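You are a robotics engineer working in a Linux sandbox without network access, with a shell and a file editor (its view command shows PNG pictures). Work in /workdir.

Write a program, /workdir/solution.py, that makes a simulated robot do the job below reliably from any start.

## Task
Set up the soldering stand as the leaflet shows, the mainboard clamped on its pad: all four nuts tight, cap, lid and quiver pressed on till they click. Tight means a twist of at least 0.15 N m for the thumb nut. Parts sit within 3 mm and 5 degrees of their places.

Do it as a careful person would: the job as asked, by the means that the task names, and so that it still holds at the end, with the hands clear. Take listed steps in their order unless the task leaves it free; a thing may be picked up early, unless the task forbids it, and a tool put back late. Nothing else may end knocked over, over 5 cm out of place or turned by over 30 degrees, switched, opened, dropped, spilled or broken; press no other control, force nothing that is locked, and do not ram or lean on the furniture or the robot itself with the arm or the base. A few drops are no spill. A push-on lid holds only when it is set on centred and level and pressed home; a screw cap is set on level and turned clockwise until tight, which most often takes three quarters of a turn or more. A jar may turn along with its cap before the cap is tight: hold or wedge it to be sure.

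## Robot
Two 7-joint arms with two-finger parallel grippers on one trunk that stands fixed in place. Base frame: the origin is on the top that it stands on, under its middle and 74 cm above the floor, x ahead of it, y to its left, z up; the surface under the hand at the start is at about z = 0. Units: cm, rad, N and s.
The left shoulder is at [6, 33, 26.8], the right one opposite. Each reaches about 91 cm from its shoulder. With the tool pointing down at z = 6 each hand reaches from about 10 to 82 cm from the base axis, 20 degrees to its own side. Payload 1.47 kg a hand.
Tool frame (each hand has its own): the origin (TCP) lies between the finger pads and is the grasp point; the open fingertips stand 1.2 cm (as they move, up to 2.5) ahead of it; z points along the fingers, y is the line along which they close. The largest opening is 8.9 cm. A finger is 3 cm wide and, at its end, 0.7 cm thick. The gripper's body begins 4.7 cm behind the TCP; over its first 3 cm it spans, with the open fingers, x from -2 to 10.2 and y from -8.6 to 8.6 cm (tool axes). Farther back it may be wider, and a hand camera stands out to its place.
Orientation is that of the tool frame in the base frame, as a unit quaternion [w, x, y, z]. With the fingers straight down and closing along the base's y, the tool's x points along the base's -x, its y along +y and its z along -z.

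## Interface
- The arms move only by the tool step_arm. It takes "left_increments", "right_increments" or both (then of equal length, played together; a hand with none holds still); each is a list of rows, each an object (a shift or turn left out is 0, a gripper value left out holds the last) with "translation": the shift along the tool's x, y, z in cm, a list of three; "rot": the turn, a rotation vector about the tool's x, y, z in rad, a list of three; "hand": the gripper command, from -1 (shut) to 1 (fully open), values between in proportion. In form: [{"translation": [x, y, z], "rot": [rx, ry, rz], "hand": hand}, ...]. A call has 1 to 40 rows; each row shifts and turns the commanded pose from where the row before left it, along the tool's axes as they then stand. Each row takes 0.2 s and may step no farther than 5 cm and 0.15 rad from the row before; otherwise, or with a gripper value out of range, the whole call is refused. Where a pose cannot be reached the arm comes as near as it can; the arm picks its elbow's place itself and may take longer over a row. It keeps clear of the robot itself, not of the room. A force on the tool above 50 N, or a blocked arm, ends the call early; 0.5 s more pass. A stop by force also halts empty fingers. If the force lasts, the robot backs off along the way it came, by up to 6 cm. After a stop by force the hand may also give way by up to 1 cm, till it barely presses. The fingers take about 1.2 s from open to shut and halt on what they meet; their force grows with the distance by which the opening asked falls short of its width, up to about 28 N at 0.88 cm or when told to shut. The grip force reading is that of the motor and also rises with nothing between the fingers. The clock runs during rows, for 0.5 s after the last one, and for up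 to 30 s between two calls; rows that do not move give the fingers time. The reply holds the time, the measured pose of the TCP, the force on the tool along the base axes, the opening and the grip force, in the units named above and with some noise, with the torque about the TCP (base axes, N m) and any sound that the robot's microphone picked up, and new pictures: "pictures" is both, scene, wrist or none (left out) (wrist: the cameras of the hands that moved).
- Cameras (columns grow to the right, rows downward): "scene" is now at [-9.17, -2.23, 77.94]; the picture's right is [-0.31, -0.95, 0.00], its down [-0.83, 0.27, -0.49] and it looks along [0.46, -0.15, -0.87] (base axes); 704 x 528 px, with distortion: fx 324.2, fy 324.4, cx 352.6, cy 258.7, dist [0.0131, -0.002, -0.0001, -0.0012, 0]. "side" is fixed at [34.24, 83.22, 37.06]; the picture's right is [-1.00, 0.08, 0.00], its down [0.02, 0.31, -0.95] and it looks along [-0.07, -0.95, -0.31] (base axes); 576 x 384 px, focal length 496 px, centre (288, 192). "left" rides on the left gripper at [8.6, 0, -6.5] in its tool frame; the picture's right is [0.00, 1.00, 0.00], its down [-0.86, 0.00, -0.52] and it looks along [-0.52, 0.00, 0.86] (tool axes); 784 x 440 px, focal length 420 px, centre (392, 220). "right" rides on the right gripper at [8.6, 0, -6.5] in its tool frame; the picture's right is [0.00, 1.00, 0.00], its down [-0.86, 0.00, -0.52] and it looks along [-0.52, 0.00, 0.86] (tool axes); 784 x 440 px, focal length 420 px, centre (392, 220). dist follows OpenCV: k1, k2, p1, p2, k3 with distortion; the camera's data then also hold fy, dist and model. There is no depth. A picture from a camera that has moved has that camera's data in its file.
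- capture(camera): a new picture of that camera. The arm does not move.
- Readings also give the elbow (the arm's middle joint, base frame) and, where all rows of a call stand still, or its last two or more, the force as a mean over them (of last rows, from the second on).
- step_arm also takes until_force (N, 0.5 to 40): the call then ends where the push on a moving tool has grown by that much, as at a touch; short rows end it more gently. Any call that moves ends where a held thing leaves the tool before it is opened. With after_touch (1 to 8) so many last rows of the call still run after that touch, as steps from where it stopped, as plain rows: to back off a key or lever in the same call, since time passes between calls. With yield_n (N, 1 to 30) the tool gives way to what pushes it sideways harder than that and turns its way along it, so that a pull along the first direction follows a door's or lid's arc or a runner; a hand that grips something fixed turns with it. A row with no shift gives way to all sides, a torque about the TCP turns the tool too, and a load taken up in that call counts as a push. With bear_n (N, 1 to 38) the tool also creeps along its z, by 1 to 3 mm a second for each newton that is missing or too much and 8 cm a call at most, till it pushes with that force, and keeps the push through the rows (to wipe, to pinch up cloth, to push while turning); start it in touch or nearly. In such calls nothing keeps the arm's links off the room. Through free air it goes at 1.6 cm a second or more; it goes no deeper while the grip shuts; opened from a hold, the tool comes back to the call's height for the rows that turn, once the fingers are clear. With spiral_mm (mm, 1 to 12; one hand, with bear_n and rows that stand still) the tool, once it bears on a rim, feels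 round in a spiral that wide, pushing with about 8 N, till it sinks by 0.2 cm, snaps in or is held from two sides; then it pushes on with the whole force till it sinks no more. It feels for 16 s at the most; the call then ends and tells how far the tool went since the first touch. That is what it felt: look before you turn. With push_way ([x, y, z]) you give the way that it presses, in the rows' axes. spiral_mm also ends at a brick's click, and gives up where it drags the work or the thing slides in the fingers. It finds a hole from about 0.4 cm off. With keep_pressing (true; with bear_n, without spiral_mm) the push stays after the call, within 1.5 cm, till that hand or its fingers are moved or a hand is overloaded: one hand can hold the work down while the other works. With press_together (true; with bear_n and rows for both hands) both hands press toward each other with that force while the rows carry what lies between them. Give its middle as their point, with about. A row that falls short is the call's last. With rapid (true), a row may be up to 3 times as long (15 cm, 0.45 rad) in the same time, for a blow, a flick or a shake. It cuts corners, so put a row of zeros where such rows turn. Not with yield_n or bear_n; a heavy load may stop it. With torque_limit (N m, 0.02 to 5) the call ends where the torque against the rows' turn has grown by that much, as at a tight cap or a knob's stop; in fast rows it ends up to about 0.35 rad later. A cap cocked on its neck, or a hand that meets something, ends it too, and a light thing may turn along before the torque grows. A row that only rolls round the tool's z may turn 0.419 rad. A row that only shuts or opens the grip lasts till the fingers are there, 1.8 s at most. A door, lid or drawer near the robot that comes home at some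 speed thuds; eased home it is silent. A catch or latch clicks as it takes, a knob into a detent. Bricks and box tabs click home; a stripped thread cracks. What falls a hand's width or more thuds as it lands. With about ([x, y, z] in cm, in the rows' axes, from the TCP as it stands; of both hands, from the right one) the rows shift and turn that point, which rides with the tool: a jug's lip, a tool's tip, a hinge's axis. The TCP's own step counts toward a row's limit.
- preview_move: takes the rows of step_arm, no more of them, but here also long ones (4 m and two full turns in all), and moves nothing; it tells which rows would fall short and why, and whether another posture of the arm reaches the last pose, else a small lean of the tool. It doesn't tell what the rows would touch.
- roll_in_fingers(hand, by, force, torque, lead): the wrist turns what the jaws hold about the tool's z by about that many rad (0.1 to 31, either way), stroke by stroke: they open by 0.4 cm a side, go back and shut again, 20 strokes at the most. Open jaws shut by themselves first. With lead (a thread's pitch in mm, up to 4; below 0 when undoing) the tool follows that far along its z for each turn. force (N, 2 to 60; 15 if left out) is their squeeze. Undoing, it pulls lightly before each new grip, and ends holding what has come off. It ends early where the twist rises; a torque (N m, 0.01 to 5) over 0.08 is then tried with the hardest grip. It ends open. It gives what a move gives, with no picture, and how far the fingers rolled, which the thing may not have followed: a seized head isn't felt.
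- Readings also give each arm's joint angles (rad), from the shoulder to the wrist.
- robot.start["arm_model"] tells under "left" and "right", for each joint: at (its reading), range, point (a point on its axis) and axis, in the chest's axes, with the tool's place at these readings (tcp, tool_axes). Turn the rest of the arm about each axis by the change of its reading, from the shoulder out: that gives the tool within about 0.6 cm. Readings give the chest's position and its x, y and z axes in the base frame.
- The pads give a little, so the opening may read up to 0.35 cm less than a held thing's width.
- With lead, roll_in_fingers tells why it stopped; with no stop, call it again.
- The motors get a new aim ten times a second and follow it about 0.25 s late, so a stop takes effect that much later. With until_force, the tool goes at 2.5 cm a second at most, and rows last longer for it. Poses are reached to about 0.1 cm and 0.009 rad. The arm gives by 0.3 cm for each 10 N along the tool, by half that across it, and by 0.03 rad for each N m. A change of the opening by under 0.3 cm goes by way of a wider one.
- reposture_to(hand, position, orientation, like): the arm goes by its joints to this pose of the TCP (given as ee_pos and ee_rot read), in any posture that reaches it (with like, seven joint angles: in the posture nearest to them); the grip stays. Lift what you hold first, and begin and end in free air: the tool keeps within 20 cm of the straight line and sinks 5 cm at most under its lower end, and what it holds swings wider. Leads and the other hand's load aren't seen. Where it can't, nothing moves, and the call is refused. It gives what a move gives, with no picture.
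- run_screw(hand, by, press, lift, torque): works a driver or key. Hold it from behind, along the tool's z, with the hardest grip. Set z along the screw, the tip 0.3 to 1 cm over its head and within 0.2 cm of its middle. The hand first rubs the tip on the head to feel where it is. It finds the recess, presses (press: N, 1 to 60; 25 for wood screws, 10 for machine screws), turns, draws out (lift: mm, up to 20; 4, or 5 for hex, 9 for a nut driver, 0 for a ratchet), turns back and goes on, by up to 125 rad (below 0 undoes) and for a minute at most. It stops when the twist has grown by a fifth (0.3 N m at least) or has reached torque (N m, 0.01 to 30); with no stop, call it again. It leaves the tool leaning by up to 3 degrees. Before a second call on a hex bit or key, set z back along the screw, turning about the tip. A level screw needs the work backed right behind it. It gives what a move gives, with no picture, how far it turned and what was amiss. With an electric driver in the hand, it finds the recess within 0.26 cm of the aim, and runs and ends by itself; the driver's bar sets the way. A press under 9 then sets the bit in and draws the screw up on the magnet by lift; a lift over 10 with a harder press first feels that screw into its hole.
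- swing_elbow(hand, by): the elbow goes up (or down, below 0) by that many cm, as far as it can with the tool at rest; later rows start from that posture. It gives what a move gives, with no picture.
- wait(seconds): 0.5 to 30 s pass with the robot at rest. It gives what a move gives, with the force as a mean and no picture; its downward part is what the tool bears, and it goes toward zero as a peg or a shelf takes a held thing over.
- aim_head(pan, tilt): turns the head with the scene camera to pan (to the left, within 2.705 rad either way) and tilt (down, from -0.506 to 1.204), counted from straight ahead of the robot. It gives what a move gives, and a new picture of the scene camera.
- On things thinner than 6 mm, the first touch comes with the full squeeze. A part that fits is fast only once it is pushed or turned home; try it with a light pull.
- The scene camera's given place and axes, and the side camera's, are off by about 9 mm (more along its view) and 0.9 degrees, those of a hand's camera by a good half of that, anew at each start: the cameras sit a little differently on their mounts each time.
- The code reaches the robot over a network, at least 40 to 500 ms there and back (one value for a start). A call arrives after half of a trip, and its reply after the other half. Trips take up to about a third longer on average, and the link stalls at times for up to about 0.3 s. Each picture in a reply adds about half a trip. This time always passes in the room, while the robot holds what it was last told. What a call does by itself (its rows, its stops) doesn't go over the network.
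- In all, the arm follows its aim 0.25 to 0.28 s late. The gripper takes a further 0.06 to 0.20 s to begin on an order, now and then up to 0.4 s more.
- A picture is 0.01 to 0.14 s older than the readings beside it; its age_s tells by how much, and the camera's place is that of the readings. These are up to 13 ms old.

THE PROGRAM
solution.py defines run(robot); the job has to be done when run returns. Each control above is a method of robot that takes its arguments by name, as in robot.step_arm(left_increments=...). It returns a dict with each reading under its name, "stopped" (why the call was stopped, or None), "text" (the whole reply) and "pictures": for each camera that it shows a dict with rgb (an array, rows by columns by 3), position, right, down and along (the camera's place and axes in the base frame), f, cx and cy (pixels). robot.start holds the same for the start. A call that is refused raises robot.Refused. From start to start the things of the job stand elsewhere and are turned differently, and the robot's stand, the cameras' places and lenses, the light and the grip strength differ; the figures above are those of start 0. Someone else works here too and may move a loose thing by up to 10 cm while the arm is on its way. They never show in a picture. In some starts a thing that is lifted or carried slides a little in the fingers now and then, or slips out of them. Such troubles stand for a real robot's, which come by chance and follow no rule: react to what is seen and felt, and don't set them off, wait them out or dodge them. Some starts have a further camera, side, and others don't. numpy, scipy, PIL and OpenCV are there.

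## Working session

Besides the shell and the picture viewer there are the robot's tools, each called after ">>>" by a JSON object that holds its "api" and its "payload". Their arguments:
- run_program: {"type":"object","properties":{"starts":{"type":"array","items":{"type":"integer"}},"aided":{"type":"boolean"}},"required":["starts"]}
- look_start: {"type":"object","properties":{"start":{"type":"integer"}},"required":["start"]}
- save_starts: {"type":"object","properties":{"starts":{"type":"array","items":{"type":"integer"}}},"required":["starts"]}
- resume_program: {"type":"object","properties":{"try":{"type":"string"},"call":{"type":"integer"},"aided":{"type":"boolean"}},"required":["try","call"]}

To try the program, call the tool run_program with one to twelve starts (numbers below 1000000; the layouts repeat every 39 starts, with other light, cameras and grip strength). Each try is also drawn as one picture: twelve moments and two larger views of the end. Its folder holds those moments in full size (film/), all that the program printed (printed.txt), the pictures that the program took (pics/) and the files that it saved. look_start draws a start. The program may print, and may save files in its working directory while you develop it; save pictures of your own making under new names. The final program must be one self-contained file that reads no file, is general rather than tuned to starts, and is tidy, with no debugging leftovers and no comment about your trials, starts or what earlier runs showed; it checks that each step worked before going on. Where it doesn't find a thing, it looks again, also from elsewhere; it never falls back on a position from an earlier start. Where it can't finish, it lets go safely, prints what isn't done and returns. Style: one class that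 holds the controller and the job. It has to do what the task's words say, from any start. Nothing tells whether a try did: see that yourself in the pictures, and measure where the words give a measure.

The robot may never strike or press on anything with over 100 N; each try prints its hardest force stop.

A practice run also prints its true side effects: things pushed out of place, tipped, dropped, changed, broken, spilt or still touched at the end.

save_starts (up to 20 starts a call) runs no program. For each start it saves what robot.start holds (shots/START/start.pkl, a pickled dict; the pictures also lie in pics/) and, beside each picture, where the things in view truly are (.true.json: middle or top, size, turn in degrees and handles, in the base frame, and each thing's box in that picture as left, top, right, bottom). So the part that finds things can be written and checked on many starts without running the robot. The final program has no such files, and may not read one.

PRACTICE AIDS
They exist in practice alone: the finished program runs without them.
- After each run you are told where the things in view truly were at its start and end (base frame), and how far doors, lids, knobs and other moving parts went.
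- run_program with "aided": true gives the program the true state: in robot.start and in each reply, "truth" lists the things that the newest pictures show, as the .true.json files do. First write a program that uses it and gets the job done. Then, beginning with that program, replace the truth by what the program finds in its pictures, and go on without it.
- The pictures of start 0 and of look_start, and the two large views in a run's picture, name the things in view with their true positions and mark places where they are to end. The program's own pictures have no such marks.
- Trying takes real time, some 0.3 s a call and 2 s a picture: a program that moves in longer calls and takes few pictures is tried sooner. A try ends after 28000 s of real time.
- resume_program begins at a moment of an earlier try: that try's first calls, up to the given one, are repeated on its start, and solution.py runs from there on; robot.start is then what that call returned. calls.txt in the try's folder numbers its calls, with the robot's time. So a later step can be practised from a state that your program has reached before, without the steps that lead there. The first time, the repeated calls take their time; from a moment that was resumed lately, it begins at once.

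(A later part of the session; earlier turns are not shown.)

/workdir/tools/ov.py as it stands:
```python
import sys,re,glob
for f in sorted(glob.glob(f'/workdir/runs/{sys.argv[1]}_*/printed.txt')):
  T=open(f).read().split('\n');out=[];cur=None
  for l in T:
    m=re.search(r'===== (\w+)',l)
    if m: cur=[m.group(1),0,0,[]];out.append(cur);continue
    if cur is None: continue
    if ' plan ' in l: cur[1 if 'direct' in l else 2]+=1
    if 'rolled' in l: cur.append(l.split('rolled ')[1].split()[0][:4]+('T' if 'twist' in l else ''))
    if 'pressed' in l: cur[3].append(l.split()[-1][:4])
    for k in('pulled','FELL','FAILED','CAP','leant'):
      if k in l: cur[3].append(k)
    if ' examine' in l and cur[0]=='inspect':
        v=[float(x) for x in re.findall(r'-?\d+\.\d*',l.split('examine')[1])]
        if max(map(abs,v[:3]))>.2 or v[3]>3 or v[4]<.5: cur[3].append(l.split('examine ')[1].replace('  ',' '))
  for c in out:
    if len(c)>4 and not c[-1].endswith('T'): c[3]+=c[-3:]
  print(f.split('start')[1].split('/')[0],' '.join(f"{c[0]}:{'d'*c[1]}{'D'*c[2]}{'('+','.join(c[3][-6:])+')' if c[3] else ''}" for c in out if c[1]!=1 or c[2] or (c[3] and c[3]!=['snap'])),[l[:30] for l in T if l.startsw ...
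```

>>> {"api": "run_program", "payload": {"starts": [293,301,308,239,240,243,244,245,246,248,250,251]}}

```text
start 293: the program ran to its end; ended at 2423 s after 782 calls; force stops 0; side effects: none; picture: runs/030_start293/film.png
truly, at the start (base frame, cm): soldering stand base middle [28.3, -37.0, 2.4], turned -90.0 degrees; small heat pad middle [18.1, 2.7, 0.8], turned -32.0 degrees; customer mainboard middle [22.3, -14.7, 1.5], turned -90.0 degrees; black spacer middle [16.1, -39.2, 0.5], turned -104.0 degrees; black spacer middle [44.1, -39.2, 0.5], turned 119.0 degrees; black spacer middle [28.1, 5.0, 0.5], turned 95.0 degrees; black spacer middle [15.4, -33.2, 0.5], turned 96.0 degrees; clamp bar middle [38.9, -9.9, 1.6], turned 0.0 degrees; clamp bar middle [43.5, -9.9, 1.6], turned 0.0 degrees; large solder reel middle [45.6, -63.9, 1.4], turned 50.0 degrees; sealed rosin tin middle [29.6, -70.8, 1.4], turned 83.0 degrees; brass wool pot middle [10.8, -67.9, 1.9], turned 94.0 degrees; tip wiper middle [42.4, -46.2, 0.7], turned -23.0 degrees; cordless iron middle [19.2, -76.0, 2.1], turned -100.0 degrees; thumb nut middle [39.3, -25.1, 0.7], turned 34.0 degrees; thumb nut middle [50.7, -7.0, 0.7], turned 64.0 degrees
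truly, at the end (base frame, cm): soldering stand base middle [28.3, -37.0, 2.4], turned -90.0 degrees; small heat pad middle [28.3, -35.5, 1.5], turned 90.0 degrees; customer mainboard middle [28.3, -35.4, 2.0], turned -90.0 degrees; clamp bar middle [28.3, -32.7, 2.3], turned -90.0 degrees; clamp bar middle [28.4, -38.3, 2.3], turned -90.0 degrees; large solder reel middle [31.5, -26.0, 2.4], turned 74.0 degrees; sealed rosin tin middle [24.6, -26.0, 1.9], turned 156.0 degrees; brass wool pot middle [31.6, -43.8, 2.4], turned 147.0 degrees; tip wiper middle [24.4, -43.9, 1.7], turned -90.0 degrees; cordless iron middle [27.8, -49.1, 10.7], turned -97.0 degrees; thumb nut middle [24.3, -32.7, 3.2], turned 15.0 degrees; thumb nut middle [32.3, -38.3, 3.2], turned -35.0 degrees; thumb nut middle [32.3, -32.7, 3.2], turned 56.0 degrees; thumb nut middle [24.3, -38.3, 3.2], turned -92.0 degrees; reel cap middle [31.5, -26.0, 4.7], turned 48.0 degrees; splash lid middle [31.6, -43.8, 3.7], turned -77.0 degrees

start 301: the program ran to its end; ended at 2161 s after 710 calls; force stops 0; side effects: none; picture: runs/030_start301/film.png
truly, at the start (base frame, cm): soldering stand base middle [23.3, -22.0, 2.4], turned -90.0 degrees; small heat pad middle [37.5, 18.9, 0.8], turned 43.0 degrees; customer mainboard middle [17.6, 0.7, 1.5], turned -88.0 degrees; black spacer middle [20.4, 6.4, 1.0], turned 171.0 degrees; black spacer middle [37.7, -7.1, 0.5], turned -92.0 degrees; black spacer middle [24.1, -5.0, 0.7], turned -7.0 degrees; black spacer middle [39.7, -3.8, 0.8], turned -65.0 degrees; clamp bar middle [34.0, 6.1, 1.6], turned 2.0 degrees; clamp bar middle [38.6, 6.3, 1.6], turned 2.0 degrees; large solder reel middle [28.8, -64.6, 1.7],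 turned 97.0 degrees; sealed rosin tin middle [14.4, -45.9, 1.4], turned -93.0 degrees; brass wool pot middle [5.3, -17.4, 1.4], turned 138.0 degrees; tip wiper middle [36.2, -15.1, 0.7], turned 99.0 degrees; cordless iron middle [26.8, -59.6, 2.1], turned -88.0 degrees; thumb nut middle [46.6, 2.9, 0.7], turned -84.0 degrees; thumb nut middle [2.9, -11.0, 0.7], turned -170.0 degrees
truly, at the end (base frame, cm): soldering stand base middle [23.3, -22.0, 2.4], turned -90.0 degrees; small heat pad middle [23.3, -20.5, 1.5], turned -90.0 degrees; customer mainboard middle [23.3, -20.5, 2.0], turned -89.0 degrees; black spacer middle [27.3, -23.3, 1.5], turned 138.0 degrees; black spacer middle [19.3, -17.7, 1.5], turned -25.0 degrees; black spacer middle [27.3, -17.7, 1.5], turned 101.0 degrees; black spacer middle [19.3, -23.3, 1.5], turned -99.0 degrees; clamp bar middle [23.2, -17.7, 2.3], turned -90.0 degrees; clamp bar middle [23.2, -23.3, 2.3], turned -90.0 degrees; large solder reel middle [26.5, -10.9, 2.4], turned -128.0 degrees; sealed rosin tin middle [19.5, -11.0, 1.9], turned 39.0 degrees; brass wool pot middle [26.7, -28.7, 2.4], turned 91.0 degrees; tip wiper middle [19.3, -29.0, 1.7], turned -90.0 degrees; cordless iron middle [22.7, -34.2, 10.7], turned -108.0 degrees; thumb nut middle [19.3, -17.7, 3.2], turned 99.0 degrees; thumb nut middle [27.3, -23.3, 3.2], turned 146.0 degrees

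start 308: the program ran to its end; ended at 1945 s after 631 calls; force stops 0; side effects: none; picture: runs/030_start308/film.png
truly, at the start (base frame, cm): soldering stand base middle [33.3, -12.0, 2.4], turned -90.0 degrees; small heat pad middle [14.6, -8.3, 0.5], turned 41.0 degrees; customer mainboard middle [27.6, 10.7, 1.5], turned -90.0 degrees; black spacer middle [40.4, 12.7, 1.0], turned -122.0 degrees; black spacer middle [43.8, -4.0, 0.5], turned 51.0 degrees; black spacer middle [33.3, 22.2, 1.0], turned -69.0 degrees; black spacer middle [39.4, 31.5, 0.5], turned 94.0 degrees; clamp bar middle [44.2, 15.5, 1.6], turned 0.0 degrees; clamp bar middle [48.8, 15.5, 1.6], turned 0.0 degrees; large solder reel middle [24.1, -32.4, 1.9], turned -157.0 degrees; sealed rosin tin middle [46.6, -11.1, 0.9], turned 34.0 degrees; brass wool pot middle [35.4, -55.8, 1.4], turned 139.0 degrees; tip wiper middle [46.1, -19.8, 0.7], turned 54.0 degrees; cordless iron middle [30.5, -45.7, 2.1], turned -89.0 degrees; thumb nut middle [12.0, 23.7, 0.7], turned 30.0 degrees; thumb nut middle [24.9, 32.7, 0.7], turned 80.0 degrees
truly, at the end (base frame, cm): soldering stand base middle [33.1, -11.8, 2.4], turned -89.0 degrees; small heat pad middle [33.1, -10.4, 1.5], turned 91.0 degrees; customer mainboard middle [32.9, -10.3, 2.0], turned -88.0 degrees; black spacer middle [37.1, -13.0, 1.5], turned 142.0 degrees; black spacer middle [37.0, -7.5, 1.5], turned 44.0 degrees; black spacer middle [29.1, -13.2, 1.5], turned -111.0 degrees; black spacer middle [28.9, -7.6, 1.5], turned 44.0 degrees; clamp bar middle [33.1, -7.6, 2.3], turned 91.0 degrees; clamp bar middle [33.1, -13.2, 2.3], turned 91.0 degrees; large solder reel middle [36.1, -0.7,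 2.4], turned -113.0 degrees; sealed rosin tin middle [29.0, -1.0, 1.9], turned 36.0 degrees; brass wool pot middle [36.7, -18.5, 2.4], turned -152.0 degrees; tip wiper middle [29.2, -18.8, 1.7], turned 91.0 degrees; cordless iron middle [32.7, -24.0, 10.7], turned -95.0 degrees; thumb nut middle [37.1, -13.1, 3.2], turned 8.0 degrees; thumb nut middle [29.0, -7.6, 3.2], turned 19.0 degrees

start 239: the program ran to its end; ended at 2013 s after 573 calls; force stops 0; side effects: none; picture: runs/030_start239/film.png
truly, at the start (base frame, cm): soldering stand base middle [32.4, -1.7, 2.4], turned -88.0 degrees; small heat pad middle [57.0, 29.6, 0.5], turned 108.0 degrees; customer mainboard middle [27.6, 20.7, 1.5], turned -90.0 degrees; black spacer middle [21.4, -1.2, 0.5], turned 32.0 degrees; black spacer middle [43.2, 4.5, 0.5], turned 107.0 degrees; black spacer middle [52.8, 39.4, 0.5], turned -96.0 degrees; black spacer middle [43.1, -6.4, 0.5], turned -100.0 degrees; clamp bar middle [44.2, 25.5, 1.6], turned 0.0 degrees; clamp bar middle [48.8, 25.5, 1.6], turned 0.0 degrees; large solder reel middle [28.1, -21.3, 1.9], turned -68.0 degrees; sealed rosin tin middle [29.5, -30.8, 1.4], turned 5.0 degrees; brass wool pot middle [12.7, 0.3, 1.4], turned 69.0 degrees; tip wiper middle [45.5, -15.3, 0.7], turned 105.0 degrees; cordless iron middle [36.7, -37.3, 2.1], turned -90.0 degrees; thumb nut middle [40.3, 38.4, 0.7], turned 9.0 degrees; thumb nut middle [26.5, 40.9, 0.7], turned 170.0 degrees
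truly, at the end (base frame, cm): soldering stand base middle [32.4, -1.7, 2.4], turned -88.0 degrees; small heat pad middle [32.3, -0.2, 1.5], turned -88.0 degrees; customer mainboard middle [32.3, -0.1, 2.0], turned -87.0 degrees; black spacer middle [28.2, 2.4, 1.5], turned 49.0 degrees; black spacer middle [36.2, 2.7, 1.5], turned 109.0 degrees; black spacer middle [36.4, -2.8, 1.5], turned -142.0 degrees; black spacer middle [28.4, -3.1, 1.5], turned -89.0 degrees; clamp bar middle [32.5, -3.0, 2.3], turned 92.0 degrees; clamp bar middle [32.3, 2.6, 2.3], turned 92.0 degrees; large solder reel middle [35.2, 9.5, 2.4], turned -34.0 degrees; sealed rosin tin middle [28.1, 9.2, 1.9], turned 62.0 degrees; brass wool pot middle [36.1, -8.3, 2.4], turned 89.0 degrees; tip wiper middle [28.7, -8.9, 1.7], turned 92.0 degrees; cordless iron middle [32.3, -13.9, 10.7], turned -95.0 degrees; thumb nut middle [28.2, 2.5, 3.2], turned 92.0 degrees; thumb nut middle [36.2, 2.8, 3.2], turned 91.0 degrees

start 240: the program ran to its end; ended at 1948 s after 561 calls; force stops 0; side effects: none; picture: runs/030_start240/film.png
truly, at the start (base frame, cm): soldering stand base middle [33.3, -22.0, 2.4], turned -90.0 degrees; small heat pad middle [24.3, 15.7, 1.0], turned -1.0 degrees; customer mainboard middle [27.1, 1.3, 1.5], turned -91.0 degrees; black spacer middle [47.3, -17.6, 0.5], turned -32.0 degrees; black spacer middle [40.8, 4.9, 1.0], turned 81.0 degrees; black spacer middle [23.6, 9.7, 1.0], turned -174.0 degrees; black spacer middle [26.0, 6.7, 1.0], turned -20.0 degrees; clamp bar middle [43.8, 5.7, 1.6], turned -1.0 degrees; clamp bar middle [48.4, 5.6, 1.6], turned -1.0 degrees; large solder reel middle [29.2, -45.2, 1.9], turned -134.0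 degrees; sealed rosin tin middle [34.8, -71.3, 0.9], turned -99.0 degrees; brass wool pot middle [15.7, -25.5, 1.4], turned 160.0 degrees; tip wiper middle [15.6, -49.4, 1.0], turned 79.0 degrees; cordless iron middle [30.7, -58.8, 2.1], turned -90.0 degrees; thumb nut middle [49.8, -10.5, 0.7], turned -75.0 degrees; thumb nut middle [56.3, 9.0, 0.7], turned 87.0 degrees
truly, at the end (base frame, cm): soldering stand base middle [33.3, -22.0, 2.4], turned -90.0 degrees; small heat pad middle [33.3, -20.6, 1.5], turned -90.0 degrees; customer mainboard middle [33.3, -20.5, 2.0], turned -89.0 degrees; black spacer middle [29.3, -17.7, 1.5], turned -48.0 degrees; black spacer middle [37.3, -23.3, 1.5], turned -7.0 degrees; black spacer middle [37.3, -17.7, 1.5], turned 135.0 degrees; black spacer middle [29.3, -23.3, 1.5], turned -55.0 degrees; clamp bar middle [33.3, -17.7, 2.3], turned -90.0 degrees; clamp bar middle [33.2, -23.4, 2.3], turned -90.0 degrees; large solder reel middle [36.6, -11.0, 2.4], turned -78.0 degrees; sealed rosin tin middle [29.5, -11.0, 1.9], turned -1.0 degrees; brass wool pot middle [36.7, -28.8, 2.4], turned 122.0 degrees; tip wiper middle [29.3, -29.1, 1.7], turned 91.0 degrees; cordless iron middle [32.7, -34.2, 10.7], turned -91.0 degrees; thumb nut middle [29.3, -23.3, 3.2], turned 128.0 degrees; thumb nut middle [29.3, -17.7, 3.2], turned 26.0 degrees

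start 243: the program ran to its end; ended at 1940 s after 618 calls; force stops 0; side effects: none; picture: runs/030_start243/film.png
truly, at the start (base frame, cm): soldering stand base middle [28.3, -7.0, 2.4], turned -90.0 degrees; small heat pad middle [26.1, 29.7, 1.0], turned -112.0 degrees; customer mainboard middle [22.6, 15.7, 1.5], turned -90.0 degrees; black spacer middle [37.8, 33.8, 0.5], turned 119.0 degrees; black spacer middle [41.1, 3.4, 0.5], turned -101.0 degrees; black spacer middle [45.2, 2.8, 0.5], turned 142.0 degrees; black spacer middle [12.4, 20.6, 0.5], turned 76.0 degrees; clamp bar middle [39.2, 20.5, 1.6], turned 0.0 degrees; clamp bar middle [43.8, 20.5, 1.6], turned 0.0 degrees; large solder reel middle [41.3, -18.8, 1.4], turned 5.0 degrees; sealed rosin tin middle [52.3, -34.8, 0.9], turned -158.0 degrees; brass wool pot middle [10.6, -0.5, 1.4], turned -158.0 degrees; tip wiper middle [33.9, -31.7, 1.2], turned 161.0 degrees; cordless iron middle [31.7, -42.3, 2.1], turned -90.0 degrees; thumb nut middle [35.4, 23.9, 1.2], turned 83.0 degrees; thumb nut middle [51.9, 25.0, 0.7], turned 137.0 degrees
truly, at the end (base frame, cm): soldering stand base middle [28.3, -7.0, 2.4], turned -90.0 degrees; small heat pad middle [28.2, -5.6, 1.5], turned 90.0 degrees; customer mainboard middle [28.2, -5.4, 2.0], turned -90.0 degrees; black spacer middle [24.3, -2.7, 1.5], turned 37.0 degrees; black spacer middle [32.3, -2.8, 1.5], turned 95.0 degrees; clamp bar middle [28.2, -8.4, 2.3], turned 90.0 degrees; clamp bar middle [28.2, -2.7, 2.3], turned -90.0 degrees; large solder reel middle [31.6, 3.9, 2.4], turned 27.0 degrees; sealed rosin tin middle [24.5, 4.0, 1.9], turned -20.0 degrees; brass wool pot middle [31.7, -13.8, 2.4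], turned -150.0 degrees; tip wiper middle [24.2, -14.0, 1.7], turned -90.0 degrees; cordless iron middle [27.7, -19.3, 10.7], turned -96.0 degrees; thumb nut middle [32.3, -8.3, 3.2], turned 42.0 degrees; thumb nut middle [32.3, -2.7, 3.2], turned 61.0 degrees; thumb nut middle [24.3, -8.3, 3.2], turned -154.0 degrees; thumb nut middle [24.3, -2.7, 3.2], turned -150.0 degrees

start 244: the program ran to its end; ended at 1884 s after 552 calls; force stops 0; side effects: none; picture: runs/030_start244/film.png
truly, at the start (base frame, cm): soldering stand base middle [33.3, 8.0, 2.4], turned -90.0 degrees; small heat pad middle [14.9, 47.6, 0.9], turned -83.0 degrees; customer mainboard middle [23.2, 33.0, 1.5], turned -72.0 degrees; black spacer middle [37.7, 51.1, 1.0], turned -11.0 degrees; black spacer middle [44.7, 11.9, 0.5], turned 5.0 degrees; black spacer middle [19.9, 13.0, 0.5], turned 89.0 degrees; black spacer middle [55.3, 37.2, 0.5], turned -120.0 degrees; clamp bar middle [37.6, 42.7, 1.6], turned 18.0 degrees; clamp bar middle [42.0, 44.1, 1.6], turned 18.0 degrees; large solder reel middle [17.2, -6.4, 1.4], turned -92.0 degrees; sealed rosin tin middle [37.4, -10.7, 1.4], turned -79.0 degrees; brass wool pot middle [45.0, 4.1, 1.4], turned 103.0 degrees; tip wiper middle [40.5, -35.1, 0.7], turned 171.0 degrees; cordless iron middle [36.7, -27.3, 2.1], turned -90.0 degrees; thumb nut middle [13.5, 8.2, 0.7], turned -47.0 degrees; thumb nut middle [45.0, 22.5, 0.7], turned 111.0 degrees
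truly, at the end (base frame, cm): soldering stand base middle [33.0, 8.1, 2.4], turned -89.0 degrees; small heat pad middle [33.0, 9.6, 1.5], turned 91.0 degrees; customer mainboard middle [32.9, 9.6, 2.0], turned -90.0 degrees; black spacer middle [37.0, 6.9, 1.5], turned -79.0 degrees; black spacer middle [29.0, 6.7, 1.5], turned -17.0 degrees; black spacer middle [36.8, 12.5, 1.5], turned 121.0 degrees; black spacer middle [28.8, 12.3, 1.5], turned -162.0 degrees; clamp bar middle [33.0, 6.8, 2.3], turned 91.0 degrees; clamp bar middle [32.9, 12.4, 2.3], turned 91.0 degrees; large solder reel middle [36.0, 19.1, 2.4], turned -53.0 degrees; sealed rosin tin middle [29.1, 19.0, 1.9], turned -54.0 degrees; brass wool pot middle [36.6, 1.4, 2.4], turned 111.0 degrees; tip wiper middle [29.2, 1.0, 1.7], turned -89.0 degrees; cordless iron middle [32.7, -4.1, 10.7], turned -89.0 degrees; thumb nut middle [29.0, 6.7, 3.2], turned -91.0 degrees; thumb nut middle [36.9, 12.5, 3.2], turned -108.0 degrees

start 245: the program ran to its end; ended at 1900 s after 538 calls; force stops 0; side effects: none; picture: runs/030_start245/film.png
truly, at the start (base frame, cm): soldering stand base middle [32.3, 8.3, 2.4], turned -90.0 degrees; small heat pad middle [21.6, 47.0, 0.8], turned -13.0 degrees; customer mainboard middle [27.6, 30.7, 1.5], turned -90.0 degrees; black spacer middle [16.8, 21.5, 0.5], turned 164.0 degrees; black spacer middle [22.2, 23.2, 0.5], turned -62.0 degrees; black spacer middle [29.7, 36.6, 1.0], turned -73.0 degrees; black spacer middle [52.4, 47.9, 0.5], turned 131.0 degrees; clamp bar middle [44.2, 35.5, 1.6], turned 0.0 degrees; clamp bar middle [48.8, 35.5, 1.6], turned 0.0 degrees; large solder reel middle [40.6, -14.0, 1.9], turned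 73.0 degrees; sealed rosin tin middle [48.9, -2.4, 0.9], turned 176.0 degrees; brass wool pot middle [57.0, -19.7, 1.4], turned -68.0 degrees; tip wiper middle [37.2, -36.7, 0.7], turned 176.0 degrees; cordless iron middle [36.7, -27.3, 2.1], turned -90.0 degrees; thumb nut middle [37.9, 26.7, 1.2], turned 133.0 degrees; thumb nut middle [34.4, 32.4, 1.2], turned -169.0 degrees
truly, at the end (base frame, cm): soldering stand base middle [32.3, 8.3, 2.4], turned -89.0 degrees; small heat pad middle [32.3, 9.8, 1.5], turned -89.0 degrees; customer mainboard middle [32.2, 9.8, 2.0], turned -89.0 degrees; black spacer middle [36.2, 12.7, 1.5], turned -179.0 degrees; black spacer middle [28.2, 12.6, 1.5], turned -161.0 degrees; black spacer middle [36.3, 7.1, 1.5], turned -131.0 degrees; black spacer middle [28.2, 7.0, 1.5], turned 69.0 degrees; clamp bar middle [32.3, 12.7, 2.3], turned -89.0 degrees; clamp bar middle [32.3, 7.1, 2.3], turned -90.0 degrees; large solder reel middle [35.4, 19.4, 2.4], turned 104.0 degrees; sealed rosin tin middle [28.5, 19.3, 1.9], turned -55.0 degrees; brass wool pot middle [35.7, 1.6, 2.4], turned 55.0 degrees; tip wiper middle [28.4, 1.3, 1.7], turned -89.0 degrees; cordless iron middle [31.9, -3.8, 10.7], turned -96.0 degrees; thumb nut middle [36.2, 12.7, 3.2], turned -8.0 degrees; thumb nut middle [36.3, 7.1, 3.2], turned 123.0 degrees

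start 246: the program ran to its end; ended at 1908 s after 562 calls; force stops 0; side effects: none; picture: runs/030_start246/film.png
truly, at the start (base frame, cm): soldering stand base middle [33.7, -27.7, 2.4], turned -90.0 degrees; small heat pad middle [55.2, 6.6, 0.8], turned -55.0 degrees; customer mainboard middle [27.7, -5.2, 1.5], turned -88.0 degrees; black spacer middle [25.2, 15.1, 0.5], turned 53.0 degrees; black spacer middle [19.8, -25.1, 0.5], turned -105.0 degrees; black spacer middle [46.9, 7.3, 1.0], turned 99.0 degrees; black spacer middle [33.0, 14.3, 0.5], turned -23.0 degrees; clamp bar middle [44.1, 0.2, 1.6], turned 2.0 degrees; clamp bar middle [48.7, 0.4, 1.6], turned 2.0 degrees; large solder reel middle [48.5, -39.9, 1.4], turned -171.0 degrees; sealed rosin tin middle [57.8, -55.6, 0.9], turned -166.0 degrees; brass wool pot middle [40.5, -51.4, 1.9], turned -147.0 degrees; tip wiper middle [18.5, -33.2, 0.7], turned 172.0 degrees; cordless iron middle [36.7, -62.3, 2.1], turned -90.0 degrees; thumb nut middle [54.7, 17.1, 0.7], turned 11.0 degrees; thumb nut middle [37.6, 15.0, 0.7], turned 55.0 degrees
truly, at the end (base frame, cm): soldering stand base middle [33.6, -27.8, 2.4], turned -90.0 degrees; small heat pad middle [33.7, -26.3, 1.5], turned -90.0 degrees; customer mainboard middle [33.6, -26.2, 2.0], turned -89.0 degrees; black spacer middle [29.6, -29.0, 1.5], turned -98.0 degrees; black spacer middle [37.6, -29.1, 1.5], turned 29.0 degrees; black spacer middle [37.6, -23.5, 1.5], turned -49.0 degrees; clamp bar middle [33.6, -23.5, 2.3], turned -90.0 degrees; clamp bar middle [33.6, -29.0, 2.3], turned -90.0 degrees; large solder reel middle [36.9, -16.8, 2.4], turned 3.0 degrees; sealed rosin tin middle [30.0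, -16.8, 1.9], turned -69.0 degrees; brass wool pot middle [37.0, -34.6, 2.4], turned -118.0 degrees; tip wiper middle [29.6, -34.7, 1.7], turned 90.0 degrees; cordless iron middle [33.0, -39.9, 10.7], turned -97.0 degrees; thumb nut middle [29.6, -23.5, 3.2], turned -64.0 degrees; thumb nut middle [29.6, -29.1, 3.2], turned -20.0 degrees; thumb nut middle [37.6, -29.1, 3.2], turned -132.0 degrees

start 248: the program ran to its end; ended at 2037 s after 593 calls; force stops 0; side effects: none; picture: runs/030_start248/film.png
truly, at the start (base frame, cm): soldering stand base middle [33.3, -2.0, 2.4], turned -90.0 degrees; small heat pad middle [22.4, 32.9, 0.9], turned 79.0 degrees; customer mainboard middle [27.6, 20.7, 1.5], turned -90.0 degrees; black spacer middle [15.4, 6.9, 0.5], turned -68.0 degrees; black spacer middle [47.4, -12.8, 0.5], turned -171.0 degrees; black spacer middle [20.6, 3.7, 0.5], turned 66.0 degrees; black spacer middle [22.6, 10.0, 0.5], turned 98.0 degrees; clamp bar middle [44.2, 25.5, 1.6], turned 0.0 degrees; clamp bar middle [48.8, 25.5, 1.6], turned 0.0 degrees; large solder reel middle [62.2, -30.1, 1.4], turned -22.0 degrees; sealed rosin tin middle [32.8, -47.5, 0.9], turned 130.0 degrees; brass wool pot middle [13.5, -11.2, 1.4], turned -157.0 degrees; tip wiper middle [48.0, -30.7, 1.2], turned 18.0 degrees; cordless iron middle [36.7, -37.3, 2.1], turned -90.0 degrees; thumb nut middle [31.8, 33.5, 1.2], turned 12.0 degrees; thumb nut middle [45.2, 9.7, 0.7], turned -71.0 degrees
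truly, at the end (base frame, cm): soldering stand base middle [33.3, -2.0, 2.4], turned -90.0 degrees; small heat pad middle [33.3, -0.5, 1.5], turned 90.0 degrees; customer mainboard middle [33.3, -0.6, 2.0], turned -89.0 degrees; black spacer middle [29.2, 2.2, 1.5], turned -118.0 degrees; black spacer middle [37.3, -3.4, 1.5], turned 86.0 degrees; black spacer middle [29.3, -3.3, 1.5], turned 36.0 degrees; black spacer middle [37.3, 2.3, 1.5], turned 57.0 degrees; clamp bar middle [33.3, -3.3, 2.3], turned 90.0 degrees; clamp bar middle [33.3, 2.2, 2.3], turned 90.0 degrees; large solder reel middle [36.5, 9.0, 2.4], turned 109.0 degrees; sealed rosin tin middle [29.4, 9.1, 1.9], turned -138.0 degrees; brass wool pot middle [36.7, -8.9, 2.4], turned -138.0 degrees; tip wiper middle [29.2, -9.0, 1.7], turned 90.0 degrees; cordless iron middle [32.7, -14.2, 10.7], turned -96.0 degrees; thumb nut middle [29.3, 2.3, 3.2], turned 125.0 degrees; thumb nut middle [37.3, -3.3, 3.2], turned -118.0 degrees

start 250: the program ran to its end; ended at 2067 s after 682 calls; force stops 0; side effects: none; picture: runs/030_start250/film.png
truly, at the start (base frame, cm): soldering stand base middle [35.8, -1.6, 2.4], turned -92.0 degrees; small heat pad middle [22.0, 34.1, 0.9], turned 107.0 degrees; customer mainboard middle [27.6, 20.7, 1.5], turned -90.0 degrees; black spacer middle [43.4, 43.8, 0.5], turned 87.0 degrees; black spacer middle [39.5, 43.7, 0.5], turned 137.0 degrees; black spacer middle [45.7, 39.8, 0.5], turned -18.0 degrees; black spacer middle [16.6, 13.2, 0.5], turned 66.0 degrees; clamp bar middle [44.2, 25.5, 1.6], turned 0.0 degrees; clamp bar middle [48.8, 25.5, 1.6], turned 0.0 degrees; large solder reel middle [48.5, 0.6, 1.4], turned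 167.0 degrees; sealed rosin tin middle [52.8, -33.4, 1.1], turned -174.0 degrees; brass wool pot middle [21.9, -26.2, 1.7], turned -94.0 degrees; tip wiper middle [35.3, -49.7, 0.7], turned -65.0 degrees; cordless iron middle [36.7, -37.3, 2.1], turned -90.0 degrees; thumb nut middle [32.6, 16.2, 1.2], turned 159.0 degrees; thumb nut middle [49.0, 6.9, 0.7], turned 22.0 degrees
truly, at the end (base frame, cm): soldering stand base middle [35.8, -1.6, 2.4], turned -92.0 degrees; small heat pad middle [35.9, -0.1, 1.5], turned -92.0 degrees; customer mainboard middle [35.8, -0.1, 2.0], turned -91.0 degrees; black spacer middle [39.9, 2.6, 1.5], turned 28.0 degrees; black spacer middle [39.7, -3.0, 1.5], turned 57.0 degrees; black spacer middle [31.9, 2.9, 1.5], turned -70.0 degrees; black spacer middle [31.7, -2.8, 1.5], turned 12.0 degrees; clamp bar middle [35.8, -2.9, 2.3], turned 88.0 degrees; clamp bar middle [35.9, 2.8, 2.3], turned 88.0 degrees; large solder reel middle [39.3, 9.4, 2.4], turned -174.0 degrees; sealed rosin tin middle [32.4, 9.6, 1.9], turned -118.0 degrees; brass wool pot middle [39.0, -8.4, 2.4], turned -57.0 degrees; tip wiper middle [31.5, -8.4, 1.7], turned 88.0 degrees; cordless iron middle [34.9, -13.7, 10.7], turned -97.0 degrees; thumb nut middle [31.7, -2.8, 3.2], turned -64.0 degrees; thumb nut middle [39.9, 2.6, 3.2], turned 85.0 degrees

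start 251: the program ran to its end; ended at 2148 s after 609 calls; force stops 0; side effects: none; picture: runs/030_start251/film.png
truly, at the start (base frame, cm): soldering stand base middle [33.3, -2.0, 2.4], turned -90.0 degrees; small heat pad middle [17.6, 34.5, 1.0], turned -103.0 degrees; customer mainboard middle [19.3, 22.1, 1.5], turned -82.0 degrees; black spacer middle [48.1, 4.1, 0.5], turned 115.0 degrees; black spacer middle [21.7, -8.3, 0.5], turned -163.0 degrees; black spacer middle [47.0, 14.0, 0.5], turned -157.0 degrees; black spacer middle [19.5, 10.0, 0.5], turned -74.0 degrees; clamp bar middle [35.1, 29.2, 1.6], turned 8.0 degrees; clamp bar middle [39.6, 29.9, 1.6], turned 8.0 degrees; large solder reel middle [39.3, -21.7, 1.9], turned 37.0 degrees; sealed rosin tin middle [26.1, -31.1, 1.4], turned 75.0 degrees; brass wool pot middle [23.6, -23.8, 1.9], turned 46.0 degrees; tip wiper middle [31.8, -20.8, 1.2], turned -122.0 degrees; cordless iron middle [36.7, -37.3, 2.1], turned -90.0 degrees; thumb nut middle [29.9, 29.6, 1.2], turned 178.0 degrees; thumb nut middle [44.5, -1.4, 0.7], turned 151.0 degrees
truly, at the end (base frame, cm): soldering stand base middle [33.3, -2.0, 2.4], turned -90.0 degrees; small heat pad middle [33.3, -0.5, 1.5], turned 90.0 degrees; customer mainboard middle [33.3, -0.5, 2.0], turned -89.0 degrees; black spacer middle [37.4, 2.3, 1.5], turned -126.0 degrees; black spacer middle [29.4, -3.3, 1.5], turned -169.0 degrees; black spacer middle [37.3, -3.3, 1.5], turned -164.0 degrees; black spacer middle [29.4, 2.3, 1.5], turned -95.0 degrees; clamp bar middle [33.2, -3.2, 2.3], turned 90.0 degrees; clamp bar middle [33.3, 2.2, 2.3], turned 90.0 degrees; large solder reel middle [36.5, 9.1, 2.4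], turned 77.0 degrees; sealed rosin tin middle [29.6, 9.0, 1.9], turned 99.0 degrees; brass wool pot middle [36.7, -8.7, 2.4], turned 62.0 degrees; tip wiper middle [29.4, -9.0, 1.7], turned -90.0 degrees; cordless iron middle [32.8, -14.1, 10.7], turned -98.0 degrees; thumb nut middle [37.3, -3.3, 3.2], turned 88.0 degrees; thumb nut middle [37.3, 2.3, 3.2], turned 117.0 degrees
```

```bash
cd /workdir; grep "FAILED\|RESULT\|FELL" runs/030_start*/printed.txt | cut -c1-200; python3 tools/ov.py 030 2>&1 | cut -c1-260 | head -60
```

```text
runs/030_start239/printed.txt:173.3 #69 FELL pad [32.8 -0.   1. ] from 11.6
runs/030_start239/printed.txt:2012.5 #573 RESULT undone []
runs/030_start240/printed.txt:1947.6 #561 RESULT undone []
runs/030_start243/printed.txt:1940.0 #618 RESULT undone []
runs/030_start244/printed.txt:1884.0 #552 RESULT undone []
runs/030_start245/printed.txt:1899.9 #538 RESULT undone []
runs/030_start246/printed.txt:1907.9 #562 RESULT undone []
runs/030_start248/printed.txt:231.8 #93 FELL pad [58.6 41.8  0.1] from 11.6
runs/030_start248/printed.txt:2037.3 #593 RESULT undone []
runs/030_start250/printed.txt:1002.6 #329 FELL nut [31.8 -2.9  3.3] from 4.7
runs/030_start250/printed.txt:1370.0 #421 FELL nut [39.6 -2.7  2.6] from 4.9
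runs/030_start250/printed.txt:2066.7 #682 RESULT undone []
runs/030_start251/printed.txt:377.9 #158 FELL spacer [37.2  2.5  3.3] from 4.8
runs/030_start251/printed.txt:1980.7 #541 FELL quiver [44.2 -7.5  0. ] from 5.8
runs/030_start251/printed.txt:2148.2 #609 RESULT undone []
runs/030_start293/printed.txt:2422.7 #782 RESULT undone []
runs/030_start301/printed.txt:2161.2 #710 RESULT undone []
runs/030_start308/printed.txt:1945.3 #631 RESULT undone []
239 0:dd(FELL) 2:dd inspect: ['The stand is set up.']
240 0:dd inspect: ['The stand is set up.']
243 3:dd 10:dD inspect:(bar [-0.05 0.04 0.33] 0.7 0.86,bar [-0.03 -0.02 0.32] 0.3 0.79) ['The stand is set up.']
244 1:dd 14:d(None,snap) inspect: ['The stand is set up.']
245 inspect:(iron [-0.04 0.02 0.29] 0.5 0.63) ['The stand is set up.']
246 15:dD 17:d(None,snap) inspect:(iron [-0.2  0.06 0.3 ] 0.9 0.72) ['The stand is set up.']
248 0:ddD(FELL) 14:d(None,snap) inspect: ['The stand is set up.']
250 0:dD 10:ddDD(FELL) 11:dd(FELL) 18:dD(snap) inspect:(pot [ 0.12 -0.12 -0.25] 0.7 0.71) ['The stand is set up.']
251 0:dD 3:dd(FELL) 18:dd(FELL) inspect: ['The stand is set up.']
293 5:dD 8:dDD inspect: ['The stand is set up.']
301 3:dD 10:dD inspect:(iron [-0.22 0.  0.14] 1.6 0.71) ['The stand is set up.']
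308 7:dDD 8:dD 9:dd inspect:(iron [-0.44 -0.03 0. ] 0.4 0.7) ['The stand is set up.']
```

```bash
cd /workdir; for n in 293 301 308 250; do echo == $n; grep "roll_in" runs/030_start$n/log.txt | grep -i "twist" | sed 's/.*\(#[0-9]*\) .*| \([^|]*\) | \(.*\)/\2 | \3/' | cut -c1-170; grep -c "snap" runs/030_start$n/log.txt; done; sed -n '/===== 7 bar/,/===== 8/p' runs/030_start308/printed.txt | grep -v POSTURE | cut -c1-170; grep -h "ODD" runs/030_start*/printed.txt | cut -c1-210 | head -30; grep -n "self.note(" src/[0-8]*.py | cut -c1-140
```

```text
== 293
the twist at the wrist rose to the torque asked for | fingers rolled: 0.192 / strokes: 2 / stopped: the twist at the wrist rose to the torque asked for
the twist at the wrist rose to the torque asked for | fingers rolled: 0.349 / strokes: 2 / stopped: the twist at the wrist rose to the torque asked for
the twist at the wrist rose to the torque asked for | fingers rolled: 2.601 / strokes: 3 / stopped: the twist at the wrist rose to the torque asked for
the twist at the wrist rose to the torque asked for | fingers rolled: 0.017 / strokes: 2 / stopped: the twist at the wrist rose to the torque asked for
the twist at the wrist rose to the torque asked for | fingers rolled: 0.506 / strokes: 2 / stopped: the twist at the wrist rose to the torque asked for
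the twist at the wrist rose to the torque asked for | fingers rolled: 0.035 / strokes: 2 / stopped: the twist at the wrist rose to the torque asked for
the twist at the wrist rose to the torque asked for | fingers rolled: 0.192 / strokes: 2 / stopped: the twist at the wrist rose to the torque asked for
the twist at the wrist rose to the torque asked for | fingers rolled: 0.035 / strokes: 2 / stopped: the twist at the wrist rose to the torque asked for
3
== 301
the twist at the wrist rose to the torque asked for | fingers rolled: 0.192 / strokes: 2 / stopped: the twist at the wrist rose to the torque asked for
the twist at the wrist rose to the torque asked for | fingers rolled: 0.017 / strokes: 2 / stopped: the twist at the wrist rose to the torque asked for
the twist at the wrist rose to the torque asked for | fingers rolled: 3.211 / strokes: 4 / stopped: the twist at the wrist rose to the torque asked for
the twist at the wrist rose to the torque asked for | fingers rolled: 0.035 / strokes: 2 / stopped: the twist at the wrist rose to the torque asked for
the twist at the wrist rose to the torque asked for | fingers rolled: 0.175 / strokes: 2 / stopped: the twist at the wrist rose to the torque asked for
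the twist at the wrist rose to the torque asked for | fingers rolled: 0.332 / strokes: 2 / stopped: the twist at the wrist rose to the torque asked for
the twist at the wrist rose to the torque asked for | fingers rolled: 3.194 / strokes: 4 / stopped: the twist at the wrist rose to the torque asked for
the twist at the wrist rose to the torque asked for | fingers rolled: 0.035 / strokes: 2 / stopped: the twist at the wrist rose to the torque asked for
3
== 308
the twist at the wrist rose to the torque asked for | fingers rolled: 1.169 / strokes: 2 / stopped: the twist at the wrist rose to the torque asked for
the twist at the wrist rose to the torque asked for | fingers rolled: 0.122 / strokes: 2 / stopped: the twist at the wrist rose to the torque asked for
the twist at the wrist rose to the torque asked for | fingers rolled: 0.96 / strokes: 2 / stopped: the twist at the wrist rose to the torque asked for
the twist at the wrist rose to the torque asked for | fingers rolled: 0.035 / strokes: 2 / stopped: the twist at the wrist rose to the torque asked for
the twist at the wrist rose to the torque asked for | fingers rolled: 2.583 / strokes: 3 / stopped: the twist at the wrist rose to the torque asked for
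the twist at the wrist rose to the torque asked for | fingers rolled: 0.035 / strokes: 2 / stopped: the twist at the wrist rose to the torque asked for
the twist at the wrist rose to the torque asked for | fingers rolled: 3.875 / strokes: 4 / stopped: the twist at the wrist rose to the torque asked for
the twist at the wrist rose to the torque asked for | fingers rolled: 0.017 / strokes: 2 / stopped: the twist at the wrist rose to the torque asked for
3
== 250
the twist at the wrist rose to the torque asked for | fingers rolled: 0.942 / strokes: 2 / stopped: the twist at the wrist rose to the torque asked for
the twist at the wrist rose to the torque asked for | fingers rolled: 0.035 / strokes: 2 / stopped: the twist at the wrist rose to the torque asked for
the twist at the wrist rose to the torque asked for | fingers rolled: 3.211 / strokes: 4 / stopped: the twist at the wrist rose to the torque asked for
the twist at the wrist rose to the torque asked for | fingers rolled: 0.017 / strokes: 2 / stopped: the twist at the wrist rose to the torque asked for
the twist at the wrist rose to the torque asked for | fingers rolled: 0.96 / strokes: 2 / stopped: the twist at the wrist rose to the torque asked for
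the twist at the wrist rose to the torque asked for | fingers rolled: 0.262 / strokes: 2 / stopped: the twist at the wrist rose to the torque asked for
the twist at the wrist rose to the torque asked for | fingers rolled: 3.211 / strokes: 4 / stopped: the twist at the wrist rose to the torque asked for
the twist at the wrist rose to the torque asked for | fingers rolled: 0.017 / strokes: 2 / stopped: the twist at the wrist rose to the torque asked for
3
426.9 #209 ===== 7 bar
438.5 #213 locate bar [48.82 15.61  1.34] 2 0.81
438.5 #213 plan bar
453.2 #217 locate bar [48.83 15.59  1.3 ] 1 0.8
453.2 #217 plan bar left detour 3.89 [1.14 0.   2.61] lean 10 slants [10, 10] to [60. 31.  0.] 0 
460.6 #220 follow bar [ 0.01  0.05 -0.  ] -0.002 0.82
467.8 #224 hold bar [1.18 0.   2.39] change [ 0.03  0.   -0.  ] [-0.     0.003 -0.001] 0.84
496.4 #240 locate bar [60.03 31.07 -0.  ] 2 0.87
496.4 #240 plan bar left direct 1.65 [ 0.   -0.    2.62] lean 0 slants [0, 0] to [ 33.3 -13.2   2.1] 0 
505.6 #245 follow bar [ 0.02 -0.01 -0.  ] 0.0 0.89
512.0 #248 hold bar [-0.07  0.    2.39] change [-0.02  0.   -0.  ] [0.    0.001 0.006] 0.86
521.5 #253 hold bar [-0.07  0.    2.39] change [-0. -0. -0.] [-0.     0.     0.001] 0.85
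521.5 #253 follow base [0.01 0.01 0.01] 0.001 0.72
526.6 #255    short [ 0.01 -0.08 -0.01] [0.5, -0.6, 1.1] nd): the force on the tool changed by as muc 
543.9 #265 examine bar [-0.01 -0.08  0.02] 0.1 0.82
543.9 #265 ===== 8 nut
231.8 #94 ODD step_arm rise<approach<travel<line_up stopped in row 3 (left hand): the held thing left the tool; the commanded pose is now the measured one heard: thud
1003.3 #331 ODD step_arm rise<views_from<views_on<loc stopped in row 1 (left hand): the held thing left the tool; the commanded pose is now the measured one
378.9 #160 ODD step_arm look<line_up<bring_in<attemp stopped in row 1 (left hand): the held thing left the tool; the commanded pose is now the measured one
408.6 #176 ODD step_arm lower<lift<attempt<fill<_fil None right hand out of reach, approached as far as the arm can: row 2 (row 2: the arm would meet the robot's body; short by 0.3 cm and 0.0 rad)
src/20_motion.py:314:        self.note("FELL", thing.kind.name, thing.pose[:3, 3].round(1), "from", round(hull[:, 2].min(), 1))
src/30_vision.py:358:            self.note("   ", kind.name, pose[:3, 3].round(1), round(np.degrees(tilt_of(pose))), round(score, 2))
src/40_survey.py:112:        self.note("calibration", [round(met, 2) for _, met in fits])
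src/40_survey.py:122:        self.note(views[0].arm, "mount", self.mount[views[0].arm][:3, 3].round(2), turn_of(self.mount[views[0].arm]).ro
src/40_survey.py:193:            self.note("locate", kind.name, pose[:3, 3].round(2), round(np.degrees(tilt_of(pose))), round(thing.score, 2
src/60_handle.py:10:        self.note("follow", kind.name, (pose - thing.pose)[:3, 3].round(2), round(yaw_of(pose @ inverse(thing.pose)), 3)
src/60_handle.py:36:        self.note("hold", kind.name, carry(inverse(view.tool) @ pose, kind.middle).round(2), 'change', (carry(inverse(vi
src/60_handle.py:174:            self.note("   short", (self.pose(arm) - put)[:3, 3].round(2), self.now[arm + "_wrist_force"], str(self.now[
src/60_handle.py:206:            self.note("   sheathe", height, ((self.pose(arm) - put)[:3, 3] @ self.seat_pose(plan.seat)[:3, :3]).round(2
src/60_handle.py:227:                    self.note("   pressed", force, (self.pose(plan.arm) - plan.end @ plan.hold)[:3, 3].round(2), self.n
src/60_handle.py:233:            self.note("   pulled", self.now[plan.arm + "_wrist_force"], popped)
src/60_handle.py:249:        self.note("   rolled", stroke, (self.pose(arm) - plan.end @ plan.hold)[:3, 3].round(2), stopped[:20], self.now.
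src/60_handle.py:254:            self.note("     back", (self.pose(arm) - plan.end @ plan.hold)[:3, 3].round(2), self.now["stopped"], self.n
src/60_handle.py:300:        self.note("examine", kind.name, (carry(thing.pose, kind.middle) - carry(expected, kind.middle)).round(2), round
src/60_handle.py:385:            self.note("plan", seat.kind.name, *(() if plan is None else (plan.arm, 'direct' if plan.seat else 'detour',
```

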